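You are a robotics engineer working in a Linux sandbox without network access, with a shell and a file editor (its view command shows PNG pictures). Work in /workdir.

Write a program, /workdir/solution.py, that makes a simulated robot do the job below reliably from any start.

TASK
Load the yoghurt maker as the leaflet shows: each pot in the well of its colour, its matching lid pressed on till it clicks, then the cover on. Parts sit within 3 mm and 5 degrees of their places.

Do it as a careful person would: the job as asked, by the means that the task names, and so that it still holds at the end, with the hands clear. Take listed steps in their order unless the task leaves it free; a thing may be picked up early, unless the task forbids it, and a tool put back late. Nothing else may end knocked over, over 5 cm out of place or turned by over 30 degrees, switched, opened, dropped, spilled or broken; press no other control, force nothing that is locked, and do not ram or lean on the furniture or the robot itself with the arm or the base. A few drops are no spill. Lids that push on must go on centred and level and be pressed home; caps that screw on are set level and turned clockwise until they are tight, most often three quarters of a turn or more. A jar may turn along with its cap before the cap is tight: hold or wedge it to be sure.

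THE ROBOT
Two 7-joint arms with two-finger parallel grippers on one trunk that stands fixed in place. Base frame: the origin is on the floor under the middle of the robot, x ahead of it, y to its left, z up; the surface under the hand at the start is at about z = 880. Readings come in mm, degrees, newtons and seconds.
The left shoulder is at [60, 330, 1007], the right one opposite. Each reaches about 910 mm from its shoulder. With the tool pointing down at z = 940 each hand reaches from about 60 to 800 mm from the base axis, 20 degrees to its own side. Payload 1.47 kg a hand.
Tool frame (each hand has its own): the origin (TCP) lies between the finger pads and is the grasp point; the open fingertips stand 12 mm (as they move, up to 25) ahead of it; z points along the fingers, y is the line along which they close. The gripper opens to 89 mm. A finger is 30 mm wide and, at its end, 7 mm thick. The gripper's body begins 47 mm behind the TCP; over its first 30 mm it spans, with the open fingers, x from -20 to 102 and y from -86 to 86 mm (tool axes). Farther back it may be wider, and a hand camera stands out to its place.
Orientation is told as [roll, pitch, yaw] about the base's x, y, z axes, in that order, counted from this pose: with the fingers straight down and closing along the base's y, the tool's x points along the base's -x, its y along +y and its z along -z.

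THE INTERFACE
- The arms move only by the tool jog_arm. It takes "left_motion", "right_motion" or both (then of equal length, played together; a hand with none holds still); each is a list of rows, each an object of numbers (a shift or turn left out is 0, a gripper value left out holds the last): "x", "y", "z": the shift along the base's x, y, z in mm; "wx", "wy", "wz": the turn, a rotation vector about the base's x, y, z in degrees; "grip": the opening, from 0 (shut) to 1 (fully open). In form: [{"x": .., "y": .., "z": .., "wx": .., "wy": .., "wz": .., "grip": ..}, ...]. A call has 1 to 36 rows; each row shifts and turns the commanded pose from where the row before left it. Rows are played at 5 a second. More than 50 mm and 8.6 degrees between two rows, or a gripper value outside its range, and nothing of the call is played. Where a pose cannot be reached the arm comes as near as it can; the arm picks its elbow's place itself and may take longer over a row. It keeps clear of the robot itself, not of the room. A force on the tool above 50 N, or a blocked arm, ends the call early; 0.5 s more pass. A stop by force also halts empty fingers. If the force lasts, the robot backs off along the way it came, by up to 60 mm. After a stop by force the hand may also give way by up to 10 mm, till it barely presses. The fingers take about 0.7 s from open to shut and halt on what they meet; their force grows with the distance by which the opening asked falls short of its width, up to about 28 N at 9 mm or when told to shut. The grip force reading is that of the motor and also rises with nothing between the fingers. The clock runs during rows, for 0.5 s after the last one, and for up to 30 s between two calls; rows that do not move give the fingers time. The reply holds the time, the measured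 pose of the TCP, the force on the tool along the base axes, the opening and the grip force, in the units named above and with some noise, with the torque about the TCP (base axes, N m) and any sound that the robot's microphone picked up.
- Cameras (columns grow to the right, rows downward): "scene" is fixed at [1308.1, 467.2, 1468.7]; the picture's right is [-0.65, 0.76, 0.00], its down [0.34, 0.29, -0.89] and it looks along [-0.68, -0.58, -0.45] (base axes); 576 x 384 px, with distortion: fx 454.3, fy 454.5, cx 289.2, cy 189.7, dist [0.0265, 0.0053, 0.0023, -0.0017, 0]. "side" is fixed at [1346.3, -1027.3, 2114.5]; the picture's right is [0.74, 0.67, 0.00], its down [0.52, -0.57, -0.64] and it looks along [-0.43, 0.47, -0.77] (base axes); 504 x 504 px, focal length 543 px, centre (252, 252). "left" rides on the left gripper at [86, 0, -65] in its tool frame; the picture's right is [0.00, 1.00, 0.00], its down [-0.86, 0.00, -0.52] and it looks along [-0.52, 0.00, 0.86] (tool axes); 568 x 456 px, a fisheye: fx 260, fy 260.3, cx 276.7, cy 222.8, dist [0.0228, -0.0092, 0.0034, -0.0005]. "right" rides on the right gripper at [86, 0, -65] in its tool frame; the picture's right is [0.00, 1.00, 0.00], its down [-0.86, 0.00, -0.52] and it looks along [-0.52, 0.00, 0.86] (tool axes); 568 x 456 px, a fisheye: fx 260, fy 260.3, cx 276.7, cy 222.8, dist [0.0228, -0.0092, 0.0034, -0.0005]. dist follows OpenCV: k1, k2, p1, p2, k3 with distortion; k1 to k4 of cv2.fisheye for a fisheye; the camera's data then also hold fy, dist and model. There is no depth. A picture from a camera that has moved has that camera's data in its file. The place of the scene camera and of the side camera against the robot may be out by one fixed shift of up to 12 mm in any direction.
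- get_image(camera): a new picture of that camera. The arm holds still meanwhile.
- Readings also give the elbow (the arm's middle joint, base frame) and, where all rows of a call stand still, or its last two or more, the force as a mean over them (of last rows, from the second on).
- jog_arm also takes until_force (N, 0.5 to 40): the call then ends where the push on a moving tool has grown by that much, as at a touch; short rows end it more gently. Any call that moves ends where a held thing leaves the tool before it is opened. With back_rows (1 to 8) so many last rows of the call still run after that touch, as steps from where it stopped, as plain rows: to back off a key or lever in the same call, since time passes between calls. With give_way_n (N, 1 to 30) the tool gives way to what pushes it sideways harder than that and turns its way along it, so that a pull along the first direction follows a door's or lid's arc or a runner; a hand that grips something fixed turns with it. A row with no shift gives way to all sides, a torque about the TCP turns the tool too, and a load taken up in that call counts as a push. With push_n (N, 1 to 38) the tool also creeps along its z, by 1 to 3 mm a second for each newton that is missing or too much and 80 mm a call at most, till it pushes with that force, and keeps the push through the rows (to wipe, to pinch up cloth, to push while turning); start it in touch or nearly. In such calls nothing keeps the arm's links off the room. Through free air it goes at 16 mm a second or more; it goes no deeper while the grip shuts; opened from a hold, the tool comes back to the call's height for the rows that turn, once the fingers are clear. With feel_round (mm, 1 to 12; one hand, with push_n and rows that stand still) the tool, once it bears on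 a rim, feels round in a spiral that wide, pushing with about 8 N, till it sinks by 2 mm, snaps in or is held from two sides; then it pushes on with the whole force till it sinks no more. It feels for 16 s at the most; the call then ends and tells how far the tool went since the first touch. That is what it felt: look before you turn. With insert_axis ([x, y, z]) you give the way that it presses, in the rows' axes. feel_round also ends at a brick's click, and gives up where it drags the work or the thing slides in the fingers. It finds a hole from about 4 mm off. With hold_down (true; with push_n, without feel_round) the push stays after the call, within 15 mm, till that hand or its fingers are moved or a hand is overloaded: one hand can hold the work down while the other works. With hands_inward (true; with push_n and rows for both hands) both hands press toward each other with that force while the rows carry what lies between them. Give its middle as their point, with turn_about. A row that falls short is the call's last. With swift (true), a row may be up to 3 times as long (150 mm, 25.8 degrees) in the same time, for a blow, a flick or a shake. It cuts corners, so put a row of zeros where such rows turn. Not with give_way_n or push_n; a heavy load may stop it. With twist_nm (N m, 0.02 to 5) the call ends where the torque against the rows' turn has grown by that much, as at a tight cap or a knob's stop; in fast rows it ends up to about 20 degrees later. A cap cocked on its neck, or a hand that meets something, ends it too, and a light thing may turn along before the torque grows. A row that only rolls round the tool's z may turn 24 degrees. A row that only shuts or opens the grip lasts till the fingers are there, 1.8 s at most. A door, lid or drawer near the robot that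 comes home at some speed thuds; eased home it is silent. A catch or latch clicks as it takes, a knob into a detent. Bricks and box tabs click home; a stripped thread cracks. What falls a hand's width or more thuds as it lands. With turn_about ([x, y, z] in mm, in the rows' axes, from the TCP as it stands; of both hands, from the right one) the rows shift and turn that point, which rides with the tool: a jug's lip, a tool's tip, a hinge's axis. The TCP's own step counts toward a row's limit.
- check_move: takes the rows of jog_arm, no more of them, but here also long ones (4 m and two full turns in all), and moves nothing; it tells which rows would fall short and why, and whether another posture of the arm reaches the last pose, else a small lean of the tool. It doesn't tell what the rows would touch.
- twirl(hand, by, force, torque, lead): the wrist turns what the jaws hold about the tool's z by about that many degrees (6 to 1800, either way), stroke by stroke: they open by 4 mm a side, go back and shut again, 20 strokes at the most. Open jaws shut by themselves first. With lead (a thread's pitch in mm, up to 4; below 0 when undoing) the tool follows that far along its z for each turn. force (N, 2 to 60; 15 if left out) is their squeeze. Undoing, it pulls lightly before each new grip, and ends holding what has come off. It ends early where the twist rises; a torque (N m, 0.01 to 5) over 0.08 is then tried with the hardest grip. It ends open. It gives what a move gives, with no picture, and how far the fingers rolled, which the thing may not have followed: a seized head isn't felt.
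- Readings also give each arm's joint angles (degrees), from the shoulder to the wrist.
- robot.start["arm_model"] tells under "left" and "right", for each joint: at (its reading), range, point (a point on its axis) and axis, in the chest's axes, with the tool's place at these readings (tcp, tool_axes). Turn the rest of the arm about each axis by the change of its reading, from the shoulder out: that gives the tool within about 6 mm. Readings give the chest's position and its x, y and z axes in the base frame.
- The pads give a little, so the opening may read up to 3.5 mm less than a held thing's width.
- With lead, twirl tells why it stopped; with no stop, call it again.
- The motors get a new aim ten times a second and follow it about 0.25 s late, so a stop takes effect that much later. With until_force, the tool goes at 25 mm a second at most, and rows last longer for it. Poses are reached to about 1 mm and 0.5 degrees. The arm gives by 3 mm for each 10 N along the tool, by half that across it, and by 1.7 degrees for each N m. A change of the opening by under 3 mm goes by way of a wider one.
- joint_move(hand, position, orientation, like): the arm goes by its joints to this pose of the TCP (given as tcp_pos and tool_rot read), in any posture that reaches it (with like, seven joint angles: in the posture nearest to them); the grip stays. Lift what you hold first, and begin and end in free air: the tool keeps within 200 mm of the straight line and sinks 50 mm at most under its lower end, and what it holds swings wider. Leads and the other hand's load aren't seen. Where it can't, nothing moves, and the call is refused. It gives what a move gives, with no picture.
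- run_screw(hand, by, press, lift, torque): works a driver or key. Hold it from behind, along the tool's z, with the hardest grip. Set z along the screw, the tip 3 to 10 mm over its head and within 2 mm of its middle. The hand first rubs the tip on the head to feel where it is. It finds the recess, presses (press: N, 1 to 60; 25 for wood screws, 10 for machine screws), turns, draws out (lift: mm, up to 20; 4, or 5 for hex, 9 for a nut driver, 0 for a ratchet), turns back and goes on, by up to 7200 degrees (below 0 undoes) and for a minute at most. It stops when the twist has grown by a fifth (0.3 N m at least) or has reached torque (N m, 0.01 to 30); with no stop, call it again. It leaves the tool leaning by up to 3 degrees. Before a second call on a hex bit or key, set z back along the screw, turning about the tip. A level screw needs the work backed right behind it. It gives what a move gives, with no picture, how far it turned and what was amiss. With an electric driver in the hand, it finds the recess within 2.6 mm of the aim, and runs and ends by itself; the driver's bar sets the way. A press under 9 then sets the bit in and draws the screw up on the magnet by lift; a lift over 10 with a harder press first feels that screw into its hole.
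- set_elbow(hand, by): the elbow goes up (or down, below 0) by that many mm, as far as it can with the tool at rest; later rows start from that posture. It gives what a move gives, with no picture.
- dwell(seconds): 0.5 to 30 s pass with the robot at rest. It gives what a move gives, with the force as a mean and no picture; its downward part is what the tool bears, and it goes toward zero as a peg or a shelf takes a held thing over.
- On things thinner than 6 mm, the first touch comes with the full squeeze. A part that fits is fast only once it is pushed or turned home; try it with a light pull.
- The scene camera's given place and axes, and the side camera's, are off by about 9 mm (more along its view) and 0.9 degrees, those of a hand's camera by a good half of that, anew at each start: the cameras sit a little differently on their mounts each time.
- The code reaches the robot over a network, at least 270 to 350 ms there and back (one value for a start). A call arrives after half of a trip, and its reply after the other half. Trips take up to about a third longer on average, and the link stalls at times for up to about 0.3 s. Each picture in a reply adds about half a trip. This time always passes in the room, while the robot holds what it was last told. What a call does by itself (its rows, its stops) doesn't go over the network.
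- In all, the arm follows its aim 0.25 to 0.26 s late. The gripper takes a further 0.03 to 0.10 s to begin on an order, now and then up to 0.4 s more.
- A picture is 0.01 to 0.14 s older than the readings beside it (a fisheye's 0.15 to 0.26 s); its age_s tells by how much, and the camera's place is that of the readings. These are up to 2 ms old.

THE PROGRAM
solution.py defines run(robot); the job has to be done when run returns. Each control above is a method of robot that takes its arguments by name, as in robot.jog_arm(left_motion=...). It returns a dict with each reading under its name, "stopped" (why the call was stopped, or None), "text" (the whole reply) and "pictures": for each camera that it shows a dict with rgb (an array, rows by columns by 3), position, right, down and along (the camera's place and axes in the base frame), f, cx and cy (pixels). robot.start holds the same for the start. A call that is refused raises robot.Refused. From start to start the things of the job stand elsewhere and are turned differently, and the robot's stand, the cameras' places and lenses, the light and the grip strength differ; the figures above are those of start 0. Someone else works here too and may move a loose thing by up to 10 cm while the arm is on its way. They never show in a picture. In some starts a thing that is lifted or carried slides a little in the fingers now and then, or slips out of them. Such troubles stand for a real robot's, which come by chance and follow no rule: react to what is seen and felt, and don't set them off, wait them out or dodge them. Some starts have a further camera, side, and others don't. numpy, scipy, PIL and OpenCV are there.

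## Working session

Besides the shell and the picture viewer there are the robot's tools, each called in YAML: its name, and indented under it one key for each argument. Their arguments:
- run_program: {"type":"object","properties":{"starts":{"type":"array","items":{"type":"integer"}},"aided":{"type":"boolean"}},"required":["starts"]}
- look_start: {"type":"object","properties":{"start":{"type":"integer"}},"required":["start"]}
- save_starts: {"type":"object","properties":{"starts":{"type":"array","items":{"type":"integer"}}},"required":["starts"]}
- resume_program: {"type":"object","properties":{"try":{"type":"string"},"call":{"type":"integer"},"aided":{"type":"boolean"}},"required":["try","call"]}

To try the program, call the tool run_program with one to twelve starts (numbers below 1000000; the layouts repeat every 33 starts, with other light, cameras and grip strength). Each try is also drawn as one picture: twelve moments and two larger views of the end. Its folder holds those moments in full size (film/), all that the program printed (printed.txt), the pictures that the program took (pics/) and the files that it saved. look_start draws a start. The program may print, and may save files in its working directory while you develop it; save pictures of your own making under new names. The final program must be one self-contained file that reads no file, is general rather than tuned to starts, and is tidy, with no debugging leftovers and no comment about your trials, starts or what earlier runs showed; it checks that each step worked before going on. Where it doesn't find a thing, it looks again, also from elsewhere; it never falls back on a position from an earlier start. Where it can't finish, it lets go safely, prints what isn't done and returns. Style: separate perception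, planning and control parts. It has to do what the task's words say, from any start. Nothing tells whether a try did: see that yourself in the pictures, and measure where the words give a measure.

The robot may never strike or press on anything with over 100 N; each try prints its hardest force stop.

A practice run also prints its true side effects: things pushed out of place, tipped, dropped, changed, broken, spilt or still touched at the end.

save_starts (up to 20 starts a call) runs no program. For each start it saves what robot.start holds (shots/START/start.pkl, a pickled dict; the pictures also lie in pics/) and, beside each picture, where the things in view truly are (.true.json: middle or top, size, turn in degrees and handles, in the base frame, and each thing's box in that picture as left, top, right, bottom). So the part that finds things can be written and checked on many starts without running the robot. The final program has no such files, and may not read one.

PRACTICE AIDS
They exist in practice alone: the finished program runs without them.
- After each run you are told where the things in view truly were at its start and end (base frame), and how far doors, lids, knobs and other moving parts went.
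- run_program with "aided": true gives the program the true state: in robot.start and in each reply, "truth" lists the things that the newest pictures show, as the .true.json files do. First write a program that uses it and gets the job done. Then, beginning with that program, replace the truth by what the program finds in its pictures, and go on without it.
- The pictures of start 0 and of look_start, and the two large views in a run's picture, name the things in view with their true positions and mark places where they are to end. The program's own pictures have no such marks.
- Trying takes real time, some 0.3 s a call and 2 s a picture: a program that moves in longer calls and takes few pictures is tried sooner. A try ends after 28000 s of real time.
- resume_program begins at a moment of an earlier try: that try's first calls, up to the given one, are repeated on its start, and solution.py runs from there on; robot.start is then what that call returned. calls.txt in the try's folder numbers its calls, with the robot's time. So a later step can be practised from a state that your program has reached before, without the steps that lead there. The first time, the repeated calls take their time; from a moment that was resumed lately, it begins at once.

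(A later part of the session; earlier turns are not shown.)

```bash
cd /workdir; cat src/p0_head.py src/p1_see.py
```

```text
"""Load a yoghurt maker: six pots into their wells, six lids pressed on, then the cover.

Lengths are in mm, angles in degrees, forces in N; poses are in the robot's base frame.
"""
import colorsys
import copy
from dataclasses import astuple, dataclass, field, replace
from itertools import product

import cv2
import numpy as np
from scipy import ndimage
from scipy.optimize import least_squares, linear_sum_assignment
from scipy.spatial import ConvexHull
from scipy.spatial.transform import Rotation

# ======================================================================================
# The things and the robot
# ======================================================================================

LEAFLET_GROUPS = (("yellow", "red", "white"), ("brown", "blue", "green"))
COLOURS = LEAFLET_GROUPS[0] + LEAFLET_GROUPS[1]

BENCH_GUESS = 880.0
BOARD_THICKNESS = 9.0
WORK_AREA = (220.0, 860.0, -720.0, 440.0)      # x from, x to, y from, y to
MAKER_AREA = (350.0, 780.0, -520.0, 100.0)
HANDOVER_AREA = (300.0, 460.0, -170.0, 170.0)  # both hands reach here with the fingers straight down

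# The maker; heights count from the bench.
MAKER_RADIUS, RIM_INNER_RADIUS, RIM_HEIGHT = 112.0, 106.7, 50.0
DECK_HEIGHT, WELL_FLOOR_HEIGHT = 44.0, 24.0
WELL_CIRCLE, RING_RADIUS, WELL_RADIUS = 72.0, 35.3, 30.0
LID_SEAT = 61.0  # from a pot's foot to the lower edge of its closed lid

UP = np.array([0.0, 0.0, 1.0])
FINGERS_DOWN = np.diag([-1.0, 1.0, -1.0])
FULL_OPENING = 88.9


def turn(vector):
    """Rotation matrix of a rotation vector in degrees."""
    return Rotation.from_rotvec(np.array(vector, float), degrees=True).as_matrix()


def turn_vector(matrix):
    return Rotation.from_matrix(matrix).as_rotvec(degrees=True)


def heading(angle):
    """Level unit vector(s) at an angle from the base's x."""
    a = np.radians(angle)
    return np.stack([np.cos(a), np.sin(a), np.zeros_like(a)], -1)


def bearing(vector):
    return float(np.degrees(np.arctan2(vector[1], vector[0])))


def level_distance(a, b):
    return float(np.hypot(a[0] - b[0], a[1] - b[1]))


def tilt_of(axis):
    return float(np.degrees(np.arccos(np.clip(axis[2], -1.0, 1.0))))


def tilt_to(axis):
    """The smallest rotation that takes the vertical to an axis."""
    hinge = np.cross(UP, axis)
    return turn(hinge / max(np.linalg.norm(hinge), 1e-9) * tilt_of(axis))


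def fingertip_lead(gap):
    """How far the fingertips stand ahead of the TCP: the fingers swing on 55 mm links."""
    return float(np.sqrt(55.0 ** 2 - (gap / 2 - 9.0) ** 2) - 30.0)


@dataclass
class Pose:
    pos: np.ndarray
    rot: np.ndarray = field(default_factory=lambda: np.eye(3))

    def apply(self, points):
        return np.asarray(points, float) @ self.rot.T + self.pos

    def __mul__(self, other):
        return Pose(self.apply(other.pos), self.rot @ other.rot)

    def inverse(self):
        return Pose(-self.pos @ self.rot, self.rot.T)

    def shifted(self, by):
        return Pose(self.pos + by, self.rot)

    def raised(self, by):
        return self.shifted(UP * by)

    def at_height(self, z):
        return self.raised(z - self.pos[2])

    def is_near(self, other, distance, angle):
        return (np.linalg.norm(self.pos - other.pos) < distance
                and np.linalg.norm(turn_vector(self.rot @ other.rot.T)) < angle)

    @property
    def axis(self):
        return self.rot[:, 2]


@dataclass(frozen=True)
class Column:
    """An upright cylinder: the room that a thing takes up."""
    x: float
    y: float
    radius: float
    bottom: float
    top: float


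# ======================================================================================
# Perception
# ======================================================================================

CAMERA_ON_TOOL = Pose(np.array([86.3, 0.0, -65.3]), turn([0.0, -31.27, 0.0]) @ turn(UP * 90.0))
FAIR_FIT = 0.45     # the least share of an outline that must lie on edges
WORST_COLOUR = 3.5  # the most by which a colour may mismatch
ALL, NEAR, FAR = 0, 1, -1  # the arc of a circle that shows as an edge, as the camera sees it


class Outline:
    """The circular edges of a thing, as points with outward normals in its own frame."""

    def __init__(self, circles):
        points, normals, arcs = [], [], []
        for x, y, z, radius, arc in circles:
            count = 96 if radius > 60 else 40
            out = heading(np.arange(count) * 360.0 / count)
            points.append(np.array([x, y, z]) + radius * out)
            normals.append(out)
            arcs.append(np.full(count, arc))
        self.points, self.normals = np.concatenate(points), np.concatenate(normals)
        self.arcs = np.concatenate(arcs)
        self.top = float(self.points[:, 2].max())

    def thinned(self, count):
        outline, every = copy.copy(self), max(len(self.points) // count, 1)
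        outline.points, outline.normals, outline.arcs = self.points[::every], self.normals[::every], self.arcs[::every]
        return outline


def round_outline(*circles):
    return Outline([(0.0, 0.0, z, radius, arc) for z, radius, arc in circles])


def arc_shows(arc, facing):
    """facing: cosine between a wall's normal and the way to the camera."""
    return (arc == ALL) | ((arc == NEAR) & (facing > 0.15)) | ((arc == FAR) & (facing < 0.0))


class View:
    """A picture of a hand's fisheye camera, with the camera's place and the tool's."""

    def __init__(self, picture, gap, mount):
        self.picture, self.gap = picture, gap
        self.rgb = np.asarray(picture["rgb"], np.float32)
        self.smooth = cv2.GaussianBlur(self.rgb, (0, 0), 0.7)
        self.focal = np.array([picture["f"], picture.get("fy", picture["f"])], float)
        self.centre = np.array([picture["cx"], picture["cy"]], float)
        self.distortion = np.asarray(picture.get("dist", np.zeros(4)), float)
        u, _, vt = np.linalg.svd(np.array([picture[k] for k in ("right", "down", "along")], float).T)
        self.told = Pose(np.array(picture["position"], float), u @ vt)
        self.tool = self.told * CAMERA_ON_TOOL.inverse()
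        self.camera = self.mounted(mount).camera
        self.open = self._open_pixels()

    def mounted(self, mount):
        """This view with the camera shifted and turned on its mount."""
        view = copy.copy(self)
        view.camera = self.told * Pose(np.asarray(mount[:3], float), turn(mount[3:]))
        return view

    def project(self, points):
        q = (np.asarray(points, float) - self.camera.pos) @ self.camera.rot
        off_axis = np.maximum(np.hypot(q[..., 0], q[..., 1]), 1e-9)
        angle = np.arctan2(off_axis, q[..., 2])
        a2, k = angle ** 2, self.distortion
        bent = angle * (1 + a2 * (k[0] + a2 * (k[1] + a2 * (k[2] + a2 * k[3]))))
        return q[..., :2] * (bent / off_axis)[..., None] * self.focal + self.centre

    def _open_pixels(self):
        """1 where the picture shows the room, 0 on the gripper and outside the lens."""
        rows, cols = self.rgb.shape[:2]
        v, u = np.mgrid[:rows, :cols]
        mask = (np.hypot(u - self.centre[0], v - self.centre[1]) < 1.08 * self.focal[0]).astype(np.uint8)
        mask[v > self.centre[1] + 0.58 * self.focal[1]] = 0
        tip, inner = fingertip_lead(self.gap), self.gap / 2
        for side in (-1, 1):
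            for sections in (((tip + 1, 8), (tip - 45, 20)), ((tip - 45, 30), (-62, 70))):
                corners = [(x, side * (inner + y), z) for z, thickness in sections
                           for x in (-16, 0, 16) for y in (-0.5, thickness)]
                hull = cv2.convexHull(np.round(self.project(self.tool.apply(corners))).astype(np.int32))
                cv2.fillConvexPoly(mask, hull, 0)
        mask[[0, -1]] = mask[:, [0, -1]] = 0
        return cv2.erode(mask, np.ones((3, 3), np.uint8))

    @staticmethod
    def sample(image, pixels, method=cv2.INTER_LINEAR):
        grid = np.asarray(pixels, np.float32)
        if grid.ndim == 3:
            return cv2.remap(image, grid, None, method)
        return cv2.remap(image, grid[None], None, method)[0]

    def shows(self, points, blockers=()):
        """Which points are in the open part of the picture and behind none of the columns."""
        seen = self.sample(self.open, self.project(points), cv2.INTER_NEAREST) > 0
        rays = self.camera.pos - points
        rise = np.maximum(rays[..., 2], 1e-6)
        for column in blockers:
            offset = np.array([column.x, column.y]) - points[..., :2]
            first = np.maximum((column.bottom - points[..., 2]) / rise, 0.0)
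            last = (column.top - points[..., 2]) / rise
            along = (offset * rays[..., :2]).sum(-1) / np.maximum((rays[..., :2] ** 2).sum(-1), 1e-6)
            miss = np.linalg.norm(offset - rays[..., :2] * np.clip(along, first, last)[..., None], axis=-1)
            seen &= (last <= first) | (miss > column.radius)
        return seen

    def facing(self, points, normals):
        rays = self.camera.pos - points
        return (rays * normals).sum(-1) / np.linalg.norm(rays, axis=-1)

    def colour_at(self, points, blockers=()):
        """Median colour of the points that show, or None."""
        seen = self.shows(points, blockers) if len(points) else np.zeros(0, bool)
        if seen.sum() < 5:
            return None
        return np.median(self.sample(self.smooth, self.project(points[seen])), axis=0)


class Grid:
    """A level raster over a box (x0, x1, y0, y1): x grows along a row, y from row to row."""

    def __init__(self, box, step):
        self.step = step
        self.x = np.arange(box[0], box[1] + step / 2, step, dtype=np.float32)
        self.y = np.arange(box[2], box[3] + step / 2, step, dtype=np.float32)

    def points(self, z):
        x, y = np.meshgrid(self.x, self.y)
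        return np.stack([x, y, np.full_like(x, z)], -1)


def widened(box, by):
    return box[0] - by, box[1] + by, box[2] - by, box[3] + by


def box_round(point, reach):
    return widened((point[0], point[0], point[1], point[1]), reach)


class EdgeMap:
    """A view laid flat on a level plane, as the strength of its edges in each direction."""

    DIRECTIONS = 16

    def __init__(self, view, box, z, step=2.0):
        self.view, self.z, self.grid = view, z, Grid(box, step)
        points = self.grid.points(z)
        pixels = view.project(points)
        flat = view.sample(view.smooth, pixels)
        rays = view.camera.pos - points
        steep = rays[..., 2] > 0.42 * np.linalg.norm(rays, axis=-1)
        self.open = (view.sample(view.open, pixels, cv2.INTER_NEAREST) * steep).astype(np.float32)
        flat = cv2.GaussianBlur(flat, (0, 0), 0.7)
        gx, gy = (cv2.Sobel(flat, cv2.CV_32F, *order, scale=1 / 8) for order in ((1, 0), (0, 1)))
        xx, xy, yy = (gx * gx).sum(-1), (gx * gy).sum(-1), (gy * gy).sum(-1)
        self.strength = []
        for c, s, _ in heading(np.arange(self.DIRECTIONS) * 180.0 / self.DIRECTIONS).tolist():
            across = np.sqrt(np.maximum(c * c * xx + 2 * c * s * xy + s * s * yy, 0))
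            along = np.sqrt(np.maximum(s * s * xx - 2 * c * s * xy + c * c * yy, 0))
            self.strength.append(self.open * np.maximum(across - 1.5 * along, 0) / (across + 6.0))

    def match(self, outline, grid, z, yaw=0.0):
        """For an upright outline at each place of the grid: edge evidence, and the share that shows."""
        eye, size = self.view.camera.pos, (len(grid.x), len(grid.y))
        spin = turn(UP * yaw)
        evidence, shown, expected = (np.zeros(size[::-1], np.float32) for _ in range(3))
        distance = np.linalg.norm(eye - grid.points(z + outline.top / 2), axis=-1).astype(np.float32)
        for point, normal, arc in zip(outline.points @ spin.T, (outline.normals @ spin.T).tolist(), outline.arcs):
            dx, dy = np.float32(eye[0] - point[0]) - grid.x, np.float32(eye[1] - point[1]) - grid.y[:, None]
            due = arc_shows(arc, (dx * normal[0] + dy * normal[1]) / distance).astype(np.float32)
            scale = (eye[2] - self.z) / (eye[2] - z - point[2])
            origin = eye[:2] + (np.array([grid.x[0], grid.y[0]]) + point[:2] - eye[:2]) * scale
            shift = (origin - [self.grid.x[0], self.grid.y[0]]) / self.grid.step
            zoom = scale * grid.step / self.grid.step
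            warp = np.array([[zoom, 0, shift[0]], [0, zoom, shift[1]]])
            direction = int(round(bearing(normal) / 180.0 * self.DIRECTIONS)) % self.DIRECTIONS
            flags = cv2.INTER_LINEAR | cv2.WARP_INVERSE_MAP
            evidence += due * cv2.warpAffine(self.strength[direction], warp, size, flags=flags)
            shown += due * cv2.warpAffine(self.open, warp, size, flags=flags)
            expected += due
        return evidence / np.maximum(shown, 0.6 * expected + 1e-6), shown / np.maximum(expected, 1)


def match_all(maps, outline, grid, z, yaw=0.0):
    """Mean edge evidence over the maps that show the outline."""
    total = weight = 0.0
    for edge_map in maps:
        evidence, share = edge_map.match(outline, grid, z, yaw)
        counts = np.clip((share - 0.3) / 0.5, 0, 1)
        total, weight = total + evidence * counts, weight + counts
    return total / np.maximum(weight, min(len(maps), 1.5))


def peaks(score, grid, count, spacing):
    """The highest local maxima of a score, as (score, x, y)."""
    size = 2 * int(spacing / grid.step) + 1
    rows, cols = np.nonzero((score == ndimage.maximum_filter(score, size)) & (score > 0))
    found = [(float(score[r, c]), float(grid.x[c]), float(grid.y[r])) for r, c in zip(rows, cols)]
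    return sorted(found, reverse=True)[:count]


@dataclass
class Edges:
    """Edge pixels found near an outline in one view."""
    points: np.ndarray
    pixels: np.ndarray
    normals: np.ndarray
    sought: int

    def misses(self, view, pose):
        return ((view.project(pose.apply(self.points)) - self.pixels) * self.normals).sum(-1)


def find_edges(view, outline, pose, window, blockers=()):
    """Look for the strongest edge across each point of an outline, within a window in pixels."""
    points, normals = pose.apply(outline.points), outline.normals @ pose.rot.T
    used = arc_shows(outline.arcs, view.facing(points, normals)) & view.shows(points, blockers)
    if not used.any():
        return Edges(np.zeros((0, 3)), np.zeros((0, 2)), np.zeros((0, 2)), 0)
    points, normals = points[used], normals[used]
    pixels = view.project(points)
    along = view.project(points + 0.1 * np.cross(pose.axis, normals)) - pixels
    along /= np.linalg.norm(along, axis=1, keepdims=True)
    across = along[:, ::-1] * [1, -1]
    steps = np.arange(-window - 2, window + 2.01, 0.5)
    line = pixels[:, None] + across[:, None] * steps[:, None]
    left, middle, right = (view.sample(view.smooth, line + k * along[:, None]) for k in (-1, 0, 1))
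    slope = ndimage.gaussian_filter1d((left + middle + right) / 3, 1.2, axis=1, order=1) * 2
    strength = np.linalg.norm(slope, axis=-1)
    askew = np.linalg.norm(right - left, axis=-1) / 2
    peak = np.zeros(strength.shape, bool)
    peak[:, 3:-3] = ((strength[:, 3:-3] >= strength[:, 2:-4]) & (strength[:, 3:-3] > strength[:, 4:-2]))
    peak &= (strength > 1.5) & (strength > 1.7 * askew)
    best = np.argmax(peak * np.sqrt(strength) * np.exp(-0.5 * (steps / window) ** 2), axis=1)
    rows = np.nonzero(peak[np.arange(len(best)), best])[0]
    before, at, after = (strength[rows, best[rows] + k] for k in (-1, 0, 1))
    offset = steps[best[rows]] + 0.25 * (before - after) / (before - 2 * at + after)
    return Edges(outline.points[used][rows], pixels[rows] + across[rows] * offset[:, None],
                 across[rows], int(used.sum()))


def fit_outline(outline, model, spread, windows, blockers=(), start=None):
    """Fit parameters so that an outline lies on the pictures' edges.

    model(parameters) gives a list of (view, pose); spread is how far each parameter is
    expected to stray from zero. Returns the parameters and the share of the outline that
    has an edge on it.
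    """
    spread = np.asarray(spread, float)
    values = np.zeros(len(spread)) if start is None else np.asarray(start, float)
    for window in windows:
        found = [find_edges(view, outline, pose, window, blockers) for view, pose in model(values)]
        for _ in range(3):
            def misses(v):
                return np.concatenate([e.misses(*placed) for e, placed in zip(found, model(v))])
            miss = misses(values)
            slopes = np.stack([(misses(values + 0.01 * unit) - miss) / 0.01 for unit in np.eye(len(values))], 1)
            weighted = slopes.T / (1 + (miss / (0.35 * window)) ** 2) ** 2
            values = values - np.linalg.solve(weighted @ slopes + np.diag(spread ** -2.0),
                                              weighted @ miss + values / spread ** 2)
    hits = sought = 0
    for view, pose in model(values):
        edges = find_edges(view, outline, pose, 2.0, blockers)
        hits, sought = hits + int((np.abs(edges.misses(view, pose)) < 1.2).sum()), sought + edges.sought
    return values, hits / max(sought, 30)


# ---- the maker

RIM = [(0.0, 0.0, RIM_HEIGHT, MAKER_RADIUS, FAR), (0.0, 0.0, RIM_HEIGHT, RIM_INNER_RADIUS, ALL),
       (0.0, 0.0, DECK_HEIGHT, RIM_INNER_RADIUS, FAR)]
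WELL_OFFSETS = WELL_CIRCLE * heading(np.arange(6) * 60.0)
RINGS = [(x, y, DECK_HEIGHT, RING_RADIUS, ALL) for x, y, _ in WELL_OFFSETS]
WELL_MOUTHS = [(x, y, DECK_HEIGHT, WELL_RADIUS, ALL) for x, y, _ in WELL_OFFSETS]
RIM_OUTLINE, WELLS_OUTLINE = Outline(RIM).thinned(140), Outline(RINGS + WELL_MOUTHS).thinned(160)
MAKER_OUTLINE, MAKER_ALL_EDGES = Outline(RIM + RINGS), Outline(RIM + RINGS + WELL_MOUTHS)


def moved_on_bench(pose, dx, dy, spin, dz=0.0):
    return Pose(pose.pos + [dx, dy, dz], turn(UP * spin) @ pose.rot)


def search_maker(views, box, bench):
    """The place where a rim with six rings in it shows best; its yaw is told within a sixth of a turn."""
    maps = [EdgeMap(view, widened(box, 130), bench + DECK_HEIGHT) for view in views]
    grid, options = Grid(box, 3.0), []
    for _, x, y in peaks(match_all(maps, RIM_OUTLINE, grid, bench), grid, 4, 30):
        near = Grid(box_round((x, y), 12), 2.0)
        for yaw in np.arange(0.0, 60.0, 3.0):
            options += [(*peak, yaw) for peak in peaks(match_all(maps, WELLS_OUTLINE, near, bench, yaw), near, 1, 30)]
    if not options:
        return None
    _, x, y, yaw = max(options)
    return Pose(np.array([x, y, bench]), turn(UP * yaw))


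def fit_maker(views, guess, blockers=(), height_spread=0.5):
    def model(v):
        return [(view, moved_on_bench(guess, *v)) for view in views]
    spread = (10, 10, 5, height_spread)
    rough, _ = fit_outline(MAKER_ALL_EDGES, model, spread, (4, 3, 2), blockers)
    values, quality = fit_outline(MAKER_OUTLINE, model, spread, (2, 1.5), blockers, rough)
    return moved_on_bench(guess, *values), quality


def sight_maker(view, maker):
    """Where the maker seems to be to a camera whose mount is not known yet."""
    edge_map = EdgeMap(view, box_round(maker.pos, 170), maker.pos[2] + DECK_HEIGHT, 1.5)
    grid, options = Grid(box_round(maker.pos, 36), 1.5), []
    for z in maker.pos[2] + np.arange(-20.0, 21.0, 4.0):
        score = match_all([edge_map], MAKER_ALL_EDGES.thinned(250), grid, z, bearing(maker.rot[:, 0]))
        options += [(*peak, z) for peak in peaks(score, grid, 1, 30)]
    fits = [fit_maker([view], Pose(np.array(place), maker.rot), height_spread=6.0)
            for _, *place in sorted(options, reverse=True)[:3]]
    return max(fits, key=lambda fit: fit[1], default=(maker, 0.0))


def calibrate(views, maker, maker_spread):
    """Find how a camera sits on its mount from views of the maker; returns mount, maker and quality."""
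    sightings = []
    for view in views:
        pose, quality = sight_maker(view, maker)
        if quality > 0.5:
            sightings.append((view, pose, view.shows(pose.apply(MAKER_OUTLINE.points))))
    if len(sightings) < 2:
        return np.zeros(6), maker, 0.0
    spread = np.r_[5.0, 5.0, 8.0, 0.6, 0.6, 0.6, maker_spread]

    def model(v):
        return [(view.mounted(v[:6]), moved_on_bench(maker, *v[6:])) for view, _, _ in sightings]

    def misses(v):
        return np.concatenate([v / spread] + [
            (moved.project(place.apply(MAKER_OUTLINE.points[seen]))
             - view.project(pose.apply(MAKER_OUTLINE.points[seen]))).ravel() / 4
            for (moved, place), (view, pose, seen) in zip(model(v), sightings)])

    rough = least_squares(misses, np.zeros(10), loss="soft_l1").x
    values, quality = fit_outline(MAKER_OUTLINE, model, spread, (3, 2, 1.5, 1.5), start=rough)
    return values[:6], moved_on_bench(maker, *values[6:]), quality
```

```bash
cd /workdir; cat src/p2_things.py
```

```text
# ---- colours

HUES = {"red": (0.0, 8.0), "brown": (19.0, 7.0), "yellow": (50.0, 9.0), "green": (115.0, 25.0), "blue": (222.0, 25.0)}


def colour_mismatch(rgb, colour):
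    """How unlike a named colour an RGB value is; up to about 2 for a match."""
    if not colour:
        return 0.0
    if rgb is None:
        return 2.5
    hue, saturation, value = colorsys.rgb_to_hsv(*rgb)
    if colour == "white":
        return saturation / 0.1 + max(90.0 - value, 0.0) / 15.0
    centre, width = HUES[colour]
    off_hue = abs((hue * 360.0 - centre + 180.0) % 360.0 - 180.0)
    return off_hue / width + max(0.28 - saturation, 0.0) / 0.05 + max(40.0 - value, 0.0) / 6.0


def median_colour(colours):
    colours = [colour for colour in colours if colour is not None]
    return np.median(colours, axis=0) if colours else None


def well_colours(views, maker):
    """Each colour's well, as an offset in the maker's frame; None if the rings do not tell."""
    ring = (RING_RADIUS + WELL_RADIUS) / 2 * heading(np.arange(0.0, 360.0, 10.0)) + UP * DECK_HEIGHT
    seen = [median_colour(view.colour_at(maker.apply(ring + well)) for view in views) for well in WELL_OFFSETS]
    mismatch = np.array([[colour_mismatch(rgb, colour) for rgb in seen] for colour in COLOURS])
    rows, cols = linear_sum_assignment(mismatch)
    if mismatch[rows, cols].max() > WORST_COLOUR:
        return None
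    return {COLOURS[row]: WELL_OFFSETS[col] for row, col in zip(rows, cols)}


# ---- pots, lids and the cover

@dataclass(frozen=True, eq=False)
class Kind:
    """A sort of part. Heights count from its foot."""
    name: str
    bulk: tuple        # (radius, height) of the cylinders that it fills, the widest first, the tallest last
    grip_width: float
    tip_height: float  # where the fingertips end when it is gripped
    seat: float        # the foot's height over the bench when it is in place
    entry: float       # how far above its seat its way gets narrow
    outline: Outline
    paint: Outline     # where its colour shows

    @property
    def radius(self):
        return self.bulk[0][0]

    @property
    def height(self):
        return self.bulk[-1][1]


POT = Kind("pot", ((28.2, 72.0),), 56.0, 34.0, WELL_FLOOR_HEIGHT, 20.0,
           round_outline((67.0, 22.5, ALL), (52.0, 28.2, NEAR), (30.0, 28.2, NEAR)),
           round_outline(*[(z, 28.2, NEAR) for z in (35.0, 39.0, 43.0, 47.0)]))
LID = Kind("lid", ((29.1, 16.3),), 58.0, 3.0, WELL_FLOOR_HEIGHT + LID_SEAT, 11.0,
           round_outline((16.3, 27.5, ALL), (0.0, 29.1, NEAR)),
           round_outline((16.3, 20.0, ALL), (5.0, 29.1, NEAR), (10.0, 29.1, NEAR)))
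COVER = Kind("cover", ((105.5, 70.5), (17.0, 94.4)), 34.0, 74.0, DECK_HEIGHT, 57.0,
             round_outline((67.0, 105.5, FAR), (0.0, 105.5, NEAR), (0.0, 102.3, FAR),
                           (94.4, 15.0, ALL), (70.5, 15.8, NEAR)),
             round_outline((94.4, 8.0, ALL)))


def tipped(pose, dx, dy, dz, about_x, about_y, pivot):
    """A pose shifted, and tipped about a point at some height on its axis."""
    rot = tilt_to(turn([about_x, about_y, 0.0]) @ pose.axis)
    return Pose(pose.pos + [dx, dy, dz] + pivot * (pose.axis - rot[:, 2]), rot)


def fit_part(kind, views, guess, blockers=(), height_spread=4.0, tilt_spread=5.0, windows=(5, 3, 2, 1.5)):
    def model(v):
        pose = tipped(guess, *v, 0.7 * kind.height)
        return [(view, pose) for view in views]
    spread = (6.0, 6.0, height_spread, tilt_spread, tilt_spread)
    values, quality = fit_outline(kind.outline, model, spread, windows, blockers)
    return model(values)[0][1], quality


def best_fit(kind, views, guesses, blockers=(), **spreads):
    """The best of the fits from several guesses; the first guess is the likeliest."""
    best = fit_part(kind, views, guesses[0], blockers, **spreads)
    for guess in guesses[1:]:
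        if best[1] > 0.85:
            break
        fit = fit_part(kind, views, guess, blockers, **spreads)
        if fit[1] > best[1] + 0.06:
            best = fit
    return best


def search_parts(kind, views, box, bench, count):
    """The places where an outline shows best, standing on the bench or on the board."""
    maps = [EdgeMap(view, widened(box, kind.radius + 50), bench + 0.7 * kind.height) for view in views]
    grid, levels = Grid(box, 3.0), (bench, bench + BOARD_THICKNESS)
    scores = np.array([match_all(maps, kind.outline.thinned(60), grid, z) for z in levels])
    found = []
    for score, x, y in peaks(scores.max(0), grid, count, 20):
        level = scores[:, np.searchsorted(grid.y, y), np.searchsorted(grid.x, x)].argmax()
        found.append((score, Pose(np.array([x, y, levels[level]]))))
    return found


def colour_of(kind, views, pose, blockers=()):
    points, normals = pose.apply(kind.paint.points), kind.paint.normals @ pose.rot.T
    return median_colour(view.colour_at(points[arc_shows(kind.paint.arcs, view.facing(points, normals) - 0.15)], blockers)
                         for view in views)


def bare_bench(views, bench):
    """Points of the hand-over area, and how far the plain bench reaches round each."""
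    grid = Grid(widened(HANDOVER_AREA, 80), 2.0)
    points, slopes = grid.points(bench), []
    for view in views:
        flat = np.log(cv2.GaussianBlur(view.sample(view.smooth, view.project(points)), (0, 0), 1.5) + 20)
        slope = np.sqrt(sum(cv2.Sobel(flat, cv2.CV_32F, *order, scale=1 / 8) ** 2 for order in ((1, 0), (0, 1))).sum(-1))
        slopes.append(np.ma.masked_array(slope, ~view.shows(points)))
    patches, _ = ndimage.label(np.ma.median(np.ma.stack(slopes), axis=0).filled(1.0) < 0.075)
    bare = patches == np.bincount(patches[patches > 0], minlength=2)[1:].argmax() + 1
    inner = np.s_[40:-40:5, 40:-40:5]
    return points[inner].reshape(-1, 3), grid.step * ndimage.distance_transform_edt(bare)[inner].ravel()


@dataclass(eq=False)
class Part:
    kind: Kind
    colour: str = ""
    pose: Pose = None
    placed: bool = False

    def __str__(self):
        return f"{self.colour} {self.kind.name}".strip()

    def columns(self):
        sway = np.sin(np.radians(tilt_of(self.pose.axis)))
        return [Column(*self.pose.apply(UP * height / 2)[:2], radius + sway * height / 2,
                       self.pose.pos[2], self.pose.pos[2] + height + sway * radius)
                for radius, height in self.kind.bulk]


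class Scene:
    """What is known of the maker and the parts."""

    def __init__(self, maker, wells):
        self.maker, self.wells = maker, wells
        self.parts = [Part(kind, colour) for kind in (POT, LID) for colour in COLOURS] + [Part(COVER)]
        self.spots = self.bare_reach = None

    @property
    def bench(self):
        return float(self.maker.pos[2])

    def goal(self, part):
        return Pose(self.maker.apply(self.wells.get(part.colour, 0.0) + UP * part.kind.seat))

    def part_columns(self, without=()):
        return [column for part in self.parts if part.pose and part not in without for column in part.columns()]

    def columns(self, without=()):
        maker = Column(*self.maker.pos[:2], MAKER_RADIUS + 2.0, self.bench, self.bench + RIM_HEIGHT)
        return [maker] + self.part_columns(without)

    def missing(self):
        return [part for part in self.parts if part.pose is None]

    def set_maker(self, maker):
        self.maker = maker
        for part in self.parts:
            if part.placed:
                part.pose = self.goal(part)

    def track_maker(self, views, held=None, part=None):
        """Refit the maker near its last place; False if it does not show there."""
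        maker, quality = fit_maker(views, self.maker, self.part_columns([part]) + (held.columns() if held else []))
        if quality > FAIR_FIT:
            self.set_maker(maker.at_height(self.bench))
        return quality > FAIR_FIT

    def find_maker(self, views):
        """Track the maker, or else search for it and take the turn nearest to its last one."""
        if self.track_maker(views):
            return True
        found = search_maker(views, box_round(self.maker.pos, 150), self.bench)
        if found is None:
            return False
        spin = (bearing(found.rot[:, 0]) - bearing(self.maker.rot[:, 0]) + 30.0) % 60.0 - 30.0
        self.set_maker(moved_on_bench(self.maker, *(found.pos - self.maker.pos)[:2], spin))
        return self.track_maker(views)

    def find_parts(self, views):
        """Find all parts that are not in place yet, the pots first because they hide lids."""
        loose = [part for part in self.parts if not part.placed]
        for part in loose:
            part.pose = None
        for kind in (POT, LID, COVER):
            wanted = [part for part in loose if part.kind is kind]
            if wanted:
                self._assign(wanted, self._candidates(kind, views, len(wanted)))
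        self.spots, self.bare_reach = bare_bench(views, self.bench)

    def _candidates(self, kind, views, wanted):
        columns, found = self.columns(), []
        for score, guess in search_parts(kind, views, WORK_AREA, self.bench, wanted + 12):
            free = all(level_distance(guess.pos, (c.x, c.y)) > 0.75 * (c.radius + kind.radius) for c in columns)
            if free and score > 0.22 and len(found) < wanted + 3:
                pose, quality = fit_part(kind, views, guess, columns)
                if tilt_of(pose.axis) < 4.0:
                    pose, quality = fit_part(kind, views, Pose(pose.pos), columns, tilt_spread=0.001, windows=(3, 1.5))
                if quality > FAIR_FIT:
                    found.append((score * quality, pose, colour_of(kind, views, pose, columns)))
        return found

    @staticmethod
    def _assign(parts, candidates):
        cost = np.zeros((len(parts), len(candidates)))
        for row, part in enumerate(parts):
            for col, (evidence, _, rgb) in enumerate(candidates):
                cost[row, col] = min(colour_mismatch(rgb, part.colour) - WORST_COLOUR, 0.0) * evidence
        for row, col in zip(*linear_sum_assignment(cost)):
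            if cost[row, col] < 0.0:
                parts[row].pose = candidates[col][1]

    def sight(self, part, view, expected):
        """The part's pose, if it shows near where it is expected; one view cannot tell height or tilt anew."""
        blockers = self.columns(without=[part] + self.under(part))
        guesses = [expected] + [expected.shifted(5.0 * way) for way in heading(np.arange(0.0, 360.0, 60.0))]
        pose, quality = best_fit(part.kind, [view], guesses, blockers, height_spread=0.3, tilt_spread=0.1)
        mismatch = colour_mismatch(colour_of(part.kind, [view], pose, blockers), part.colour)
        return pose if quality > FAIR_FIT and mismatch < WORST_COLOUR else None

    def under(self, part):
        """The parts that this one comes to sit on or round."""
        if part.kind is COVER:
            return [other for other in self.parts if other.placed]
        return [other for other in self.parts if other.placed and other.colour == part.colour]


def sight_in_hand(kind, view, expected):
    """A held part's pose, allowing for a slide or a swing between the pads."""
    ahead, hinge, _ = view.tool.rot.T
    slips = sorted(product((0, 3, -3, 6, 9, 12, 16), (0, 3, -3), (0, 8, -8, 16, -16)),
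                   key=lambda slip: abs(slip[0]) + abs(slip[1]) + abs(slip[2]) / 2)
    guesses = [tipped(expected, *(ahead * aside - UP * down), *(hinge * swing)[:2], kind.tip_height + 8.0)
               for down, aside, swing in slips]
    pose, quality = best_fit(kind, [view], guesses, tilt_spread=1.5, windows=(7, 4, 2, 1.5))
    return pose if quality > FAIR_FIT else None
```

```bash
cd /workdir; cat src/p3_plan.py src/p4_move.py
```

```text
# ======================================================================================
# Planning
# ======================================================================================

FINGER_PLAY = 11.0  # the fingers open this much wider than a part
HOVER = 12.0        # the fingertips stop this far over a part for a last look


def tool_rotation(yaw, lean=(0.0, 0.0)):
    """Fingers down, leant by a rotation vector in the hand's own level axes, then turned by yaw."""
    return turn(UP * yaw) @ turn([lean[0], lean[1], 0.0]) @ FINGERS_DOWN


def spun(yaw):
    return Pose(np.zeros(3), turn(UP * yaw))


def yaw_and_lean(rot):
    upright = rot @ FINGERS_DOWN
    tilt = tilt_to(upright[:, 2])
    spin = tilt.T @ upright
    return bearing(spin[:, 0]), (turn_vector(tilt) @ spin)[:2]


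@dataclass
class Shoulder:
    """What one arm can reach. Swing is the wrist's roll, counted from its end stop."""
    pos: np.ndarray

    SPAN, WRIST_BACK, WRIST_ASIDE = 648.8, 247.0, 76.0

    @property
    def side(self):
        return -np.sign(self.pos[1])

    def swing(self, pose):
        return (self.side * (bearing(pose.pos - self.pos) - yaw_and_lean(pose.rot)[0]) + 30.0) % 360.0 - 30.0

    def yaw_for(self, point, swing):
        return bearing(point - self.pos) - self.side * swing

    def tool_at(self, point, swing, lean=(0.0, 0.0)):
        point = np.asarray(point, float)
        return Pose(point, tool_rotation(self.yaw_for(point, swing), lean))

    def station(self, distance, inward, z, swing):
        """A pose at some level distance from the shoulder, at an angle toward the robot's middle."""
        return self.tool_at(self.pos + distance * heading(self.side * inward), swing).at_height(z)

    def slack(self, pos, axis):
        """How much farther the arm could stretch with the tool at these places, pointing these ways."""
        arm = pos - self.WRIST_BACK * axis - self.pos
        along = (arm * axis).sum(-1)
        aside = np.linalg.norm(arm - along[..., None] * axis, axis=-1)
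        return self.SPAN - np.hypot(along, aside - self.WRIST_ASIDE)

    def drawn_in(self, point, distance):
        """The point, brought to within a level distance of the shoulder."""
        offset = (point - self.pos) * [1, 1, 0]
        return point - offset * max(0.0, 1.0 - distance / np.linalg.norm(offset))

    def route(self, start, end, step, turn_step=8.0):
        """Poses along a straight line, turning the way round that avoids the wrist's end stop."""
        ends = [np.r_[pose.pos, self.yaw_for(pose.pos, self.swing(pose)), yaw_and_lean(pose.rot)[1]]
                for pose in (start, end)]
        change = ends[1] - ends[0]
        turning = abs(change[3]) + np.linalg.norm(change[4:])
        count = int(np.ceil(max(np.linalg.norm(change[:3]) / step, turning / turn_step, 1.0)))
        return [Pose(v[:3], tool_rotation(v[3], v[4:])) for v in np.linspace(*ends, count + 1)[1:]]


def gripper_points(gap, lead):
    """Points on the outside of the fingers, links, body and camera, in the tool frame."""
    fingers = [(x, side * (gap / 2 + share * (7.0 + 0.43 * back)), lead - back)
               for back in (0, 7, 14, 22, 30, 38, 48, 60) for x in (-15, -7, 0, 7, 15)
               for side in (-1, 1) for share in (0.0, 1.0) if share or abs(x) == 15]
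    links = [(x, y, -47) for x in (-20, 20) for y in (-86, -65, -40, 0, 40, 65, 86)]
    body = [(x, y, -77) for x in (-40, 40) for y in (-50, 0, 50)]
    camera = [(x, y, -47) for x in (50, 70, 87, 104) for y in (-20, 0, 20)]
    return np.array(fingers + links + body + camera, float)


def part_points(kind):
    """Points on the underside of a part, in its own frame."""
    count = int(kind.radius / 2)
    return np.concatenate([share * kind.radius * heading(np.arange(count) * 360.0 / count) for share in (0.6, 1.0)])


@dataclass
class Hold:
    """How the tool sits on a part, but for a turn about the part's axis."""
    kind: Kind
    tool: Pose

    PINCH = 6.0  # the part's axis crosses the pads this far behind the fingertips

    @classmethod
    def planned(cls, kind, pitch):
        rot = tool_rotation(0.0, (0.0, pitch))
        height = kind.tip_height - cls.PINCH * rot[2, 2] + 15.0 * abs(rot[0, 2])
        return cls(kind, Pose(UP * height - (fingertip_lead(kind.grip_width) - cls.PINCH) * rot[:, 2], rot))

    @classmethod
    def seen(cls, kind, part, tool):
        tool = part.inverse() * tool
        return cls(kind, spun(-yaw_and_lean(tool.rot)[0]) * tool)

    def tool_on(self, part, yaw):
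        return part * spun(yaw) * self.tool

    def part_in(self, tool):
        part = tool * self.tool.inverse()
        return Pose(part.pos, tilt_to(part.axis))

    def points(self, loaded):
        """The open gripper, with the part if loaded, in the tool frame."""
        hand = gripper_points(self.kind.grip_width + FINGER_PLAY, fingertip_lead(self.kind.grip_width))
        return np.concatenate([hand, self.tool.inverse().apply(part_points(self.kind))]) if loaded else hand


@dataclass
class Room:
    """What is in the way. Beyond the fence, which runs round the job's things, nothing is known."""
    columns: list
    bench: float
    cruise: float
    fence: np.ndarray

    def gaps(self, points):
        """How far each point is beside each column, and above it."""
        x, y, radius, _, top = np.array([astuple(column) for column in self.columns]).T
        return np.hypot(points[..., :1] - x, points[..., 1:2] - y) - radius, points[..., 2:] - top

    def clearance(self, points):
        beside, above = self.gaps(points)
        return np.maximum(beside, above).min((-1, -2))

    def lift_to_pass(self, points, margin=10.0, berth=12.0):
        """How far these points must rise to pass over all that is near."""
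        beside, above = self.gaps(points)
        over_things = np.where(beside < berth, margin - above, -np.inf).max((-1, -2))
        return np.maximum(over_things, self.cruise - points[..., 2].min(-1))

    def trespass(self, points):
        return (points[..., :2] @ self.fence[:, :2].T + self.fence[:, 2]).max((-1, -2))


def transit(shoulder, start, end, points, room, step):
    """Poses from start to end that rise just as far as needed to clear all things."""
    level = [start] + shoulder.route(start, end, step)
    heights = np.array([pose.pos[2] for pose in level])
    needed = heights + room.lift_to_pass(np.array([pose.apply(points) for pose in level]))
    heights = np.maximum(heights, ndimage.maximum_filter1d(needed, 3))
    for first in range(len(level)):
        for last in range(first + 2, len(level)):
            span = slice(first, last + 1)
            heights[span] = np.maximum(heights[span], np.linspace(heights[first], heights[last], last - first + 1))
    return [pose.at_height(z) for pose, z in zip(level, heights)]


@dataclass
class Stance:
    """How the hand stands at a part: its yaw, and how far over the part it waits."""
    cost: float
    yaw: float
    rise: float

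    def tool(self, hold, part, height):
        return hold.tool_on(part, self.yaw).shifted(part.axis * height)

    def hover(self, hold, part):
        return self.tool(hold, part, self.rise)


def best_stance(shoulder, hold, part, room, barred=()):
    """The stance that leaves the gripper most room and reach; barred are yaws that have failed."""
    swings = np.arange(25.0, 261.0, 3.0)
    yaws = shoulder.yaw_for(part.pos, swings)
    tools = [hold.tool_on(part, yaw) for yaw in yaws]
    hand, load = (np.array([tool.apply(points) for tool in tools]) for points in (hold.points(False), hold.points(True)))
    clearance = room.clearance(hand)
    rise = np.maximum(room.lift_to_pass(load), HOVER + hold.kind.height - hold.kind.tip_height)
    slack = shoulder.slack(np.array([tool.pos for tool in tools]) + rise[:, None] * part.axis,
                           np.array([tool.axis for tool in tools]))
    cost = (4.0 * np.maximum(1.0 - clearance / 10.0, 0) ** 2 + 4.0 * np.maximum(1.0 - slack / 25.0, 0) ** 2
            + np.maximum(room.trespass(hand) / 45.0, 0) ** 2 + np.maximum(40.0 - swings, 0) / 40.0 + swings / 400.0)
    cost[(clearance < 1.0) | (slack < 3.0) | (hand[..., 2].min(-1) < room.bench + 1.5)] = np.inf
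    for yaw in barred:
        cost += 3.0 * np.cos(np.radians(yaws - yaw)) ** 4
    best = int(np.argmin(cost))
    return Stance(float(cost[best]), float(yaws[best]), float(rise[best]))


@dataclass
class Move:
    """A way for one arm to take a part to its place, or to a spot on the bench to be taken anew."""
    cost: float
    hand: str
    hold: Hold
    stance: Stance
    spot: Pose = None


def cheapest(moves):
    return min(moves, key=lambda move: move.cost)


class Planner:
    """Chooses the order of the parts, and the arm and the grasp for each."""

    EASY = 3.0  # a move that costs no more than this needs no second thought

    def __init__(self, scene, shoulders):
        self.scene, self.shoulders = scene, shoulders
        self.fence_posts = np.array([shoulder.pos[:2] for shoulder in shoulders.values()])

    def order(self):
        """The parts in the leaflet's order; within one of its steps, the far wells come first."""
        def rank(part):
            step = (POT, LID, COVER).index(part.kind), part.colour in LEAFLET_GROUPS[1]
            return step, -level_distance(self.scene.goal(part).pos, self.shoulders["right"].pos)
        return sorted(self.scene.parts, key=rank)

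    def room(self, without=()):
        """Travel is higher than any loose pot or lid, wherever someone may have put it."""
        scene, ring = self.scene, heading(np.arange(0.0, 360.0, 30.0))[:, :2]
        hull = ConvexHull(np.concatenate([self.fence_posts] + [(c.x, c.y) + c.radius * ring for c in scene.columns()]))
        self.fence_posts = hull.points[hull.vertices]
        tops = [part.pose.pos[2] + part.kind.height for part in scene.parts
                if part.pose and not part.placed and part.kind is not COVER and part not in without]
        return Room(scene.columns(without), scene.bench, max(tops + [scene.bench + 35.0]) + 10.0, hull.equations)

    def free_spot(self, room):
        """The place in the hand-over area with most bare bench round it, or None."""
        beside, _ = room.gaps(self.scene.spots)
        space = np.minimum(np.minimum(self.scene.bare_reach + 30.0, beside.min(-1)), 110.0)
        best = np.argmax(space - 0.02 * np.linalg.norm(self.scene.spots - self.scene.spots.mean(0), axis=1))
        return Pose(self.scene.spots[best].astype(float)) if space[best] > 65.0 else None

    def choose(self, part, barred):
        """Straight to its place if that is easy, or else by way of a spot where either hand grips it well."""
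        room, goal = self.room(without=[part]), self.scene.goal(part)

        def best_move(start, end, lean_cost, barred_yaws):
            return cheapest(self._move(hand, part.kind, start, end, room, lean_cost, barred_yaws) for hand in self.shoulders)

        direct = best_move(part.pose, goal, 1.0, barred)
        spot = self.free_spot(room) if direct.cost > self.EASY and part.kind is not COVER else None
        if spot is None:
            return direct
        first = best_move(part.pose, spot, 0.3, barred)
        return cheapest([direct, replace(first, spot=spot, cost=first.cost + best_move(spot, goal, 1.0, ()).cost + 1.0)])

    def _move(self, hand, kind, start, goal, room, lean_cost, barred):
        shoulder, moves = self.shoulders[hand], []
        for pitch in sorted(np.arange(-32.0, 33.0, 4.0), key=abs):
            cost = lean_cost * (pitch / 10.0) ** 2
            if moves and cost > cheapest(moves).cost:
                break
            hold = Hold.planned(kind, pitch)
            stance = best_stance(shoulder, hold, start, room, barred)
            if stance.cost < np.inf:
                cost += best_stance(shoulder, hold, goal, room).cost
            moves.append(Move(cost + stance.cost, hand, hold, stance))
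        return cheapest(moves)


# ======================================================================================
# Control
# ======================================================================================

class Trouble(Exception):
    """A step did not come out as planned; it is worth looking again and trying anew."""


class Arm:
    """One arm with its gripper and camera. aim is the pose that the arm was last told."""

    MOST_ROWS = 36
    FREE_STEP, CARRY_STEP, GUARDED_STEP, GENTLE_STEP = 40.0, 28.0, 5.0, 2.0  # mm a row

    def __init__(self, robot, name):
        self.robot, self.name, self.reading = robot, name, robot.start
        chest = Pose(np.array(robot.start["chest position"]), np.array(robot.start["chest axes"]).T)
        self.shoulder = Shoulder(chest.apply(robot.start["arm_model"][name]["point"][1]))
        self.mount, self.reading_error = np.zeros(6), np.zeros(3)
        self.aim = self.pose
        self.hold = None
        self.heard = ""

    def read(self, what):
        return np.array(self.reading[f"{self.name}_{what}"], float)

    @property
    def pose(self):
        rot = Rotation.from_euler("xyz", self.read("tool_rot"), degrees=True).as_matrix()
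        return Pose(self.read("tcp_pos") - self.reading_error, rot @ FINGERS_DOWN)

    @property
    def gap(self):
        return float(self.read("finger_gap"))

    @property
    def load(self):
        """The pose of the held part."""
        return self.hold.part_in(self.pose)

    def look(self):
        """Take a picture; its camera's place also brings the readings into line with the pictures."""
        view = View(self.robot.get_image(camera=self.name)["pictures"][self.name], self.gap, self.mount)
        error = 0.5 * (self.pose.pos - view.tool.pos)
        self.reading_error, self.aim = self.reading_error + error, self.aim.shifted(-error)
        return view

    def jog(self, rows, **options):
        self.reading = self.robot.jog_arm(**{f"{self.name}_motion": rows}, **options)
        self.heard += str(self.reading.get("heard", ""))
        if self.hold and self.gap < 0.6 * self.hold.kind.grip_width:
            self.aim, self.hold = self.pose, None
            raise Trouble("it slipped out of the fingers")

    def raise_elbow(self):
        """An elbow that has drifted aside would drive the first joint into its stop on a long move.

        So would raising it from far round the back; that waits till the hand is nearer.
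        """
        _, forward, aside = self.read("joint angles")[:3]
        if abs(aside) > 20.0 and (forward > 0.0 or abs(aside) < 65.0):
            self.reading = self.robot.set_elbow(hand=self.name, by=200.0)

    def move(self, *targets, step=FREE_STEP, gap=None, **options):
        """Go through the targets on straight lines; False if the arm was stopped or fell short."""
        if level_distance(self.aim.pos, targets[-1].pos) > 80.0:
            self.raise_elbow()
        path = [self.aim]
        for target in targets:
            path += self.shoulder.route(path[-1], target, step)
        path.append(path[-1])
        grip = {} if gap is None else {"grip": min(gap / FULL_OPENING, 1.0)}
        for first in range(0, len(path) - 1, self.MOST_ROWS):
            poses = path[first:first + self.MOST_ROWS + 1]
            shifts = [np.r_[b.pos - a.pos, turn_vector(b.rot @ a.rot.T)].tolist() for a, b in zip(poses, poses[1:])]
            self.jog([dict(zip(("x", "y", "z", "wx", "wy", "wz"), shift), **grip) for shift in shifts], **options)
            if self.reading["stopped"] or not self.pose.is_near(poses[-1], 6.0, 3.0):
                self.aim = self.pose
                return False
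            self.aim = poses[-1]
        return True

    def travel(self, target, room, gap=None):
        """Go to a pose over all that is in the way."""
        points = self.hold.points(True) if self.hold else gripper_points(FULL_OPENING, fingertip_lead(0.0))
        step = self.CARRY_STEP if self.hold else self.FREE_STEP
        for _ in range(2):
            first, *rest = transit(self.shoulder, self.aim, target, points, room, step)
            corners = [] if first.is_near(self.aim, 1.0, 1.0) else [first, first]
            corners += rest + ([] if rest[-1].is_near(target, 0.01, 1.0) else [rest[-1], target])
            if self.move(*corners, step=step, gap=gap):
                return
        raise Trouble(f"the {self.name} arm did not get where it was sent")

    def glide(self, targets, force, step=GUARDED_STEP):
        """Go slowly to each target, making up for the miss at the one before; False on a touch."""
        for target in targets:
            if not self.move(target, step=step, until_force=force):
                return False
            self.aim = self.pose
        return True

    def feel_in(self, force):
        """Feel round for the opening that the held part has just missed, and push it in."""
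        self.jog([{"z": 0.0}] * 2, push_n=force, feel_round=4.0, insert_axis=[0.0, 0.0, -1.0])
        self.aim = self.pose

    def grip(self, hold):
        """Shut the fingers; False if they do not end on a part of this kind."""
        self.jog([{"grip": 0.0}])
        if abs(self.gap - hold.kind.grip_width) > 4.0:
            self.jog([{"grip": (hold.kind.grip_width + FINGER_PLAY) / FULL_OPENING}])
            return False
        self.hold = hold
        return True

    def release(self):
        width, self.hold = self.hold.kind.grip_width, None
        self.jog([{"grip": (width + FINGER_PLAY) / FULL_OPENING}])

    def unwind(self):
        """Roll a wrist that stands near its far end stop back into its working range."""
        rows = int((self.read("joint angles")[6] - 90.0) / 8.0)
        if rows > 0:
            self.jog([{"wz": 8.0 * float(self.shoulder.side)}] * rows)
            self.aim = self.pose
```

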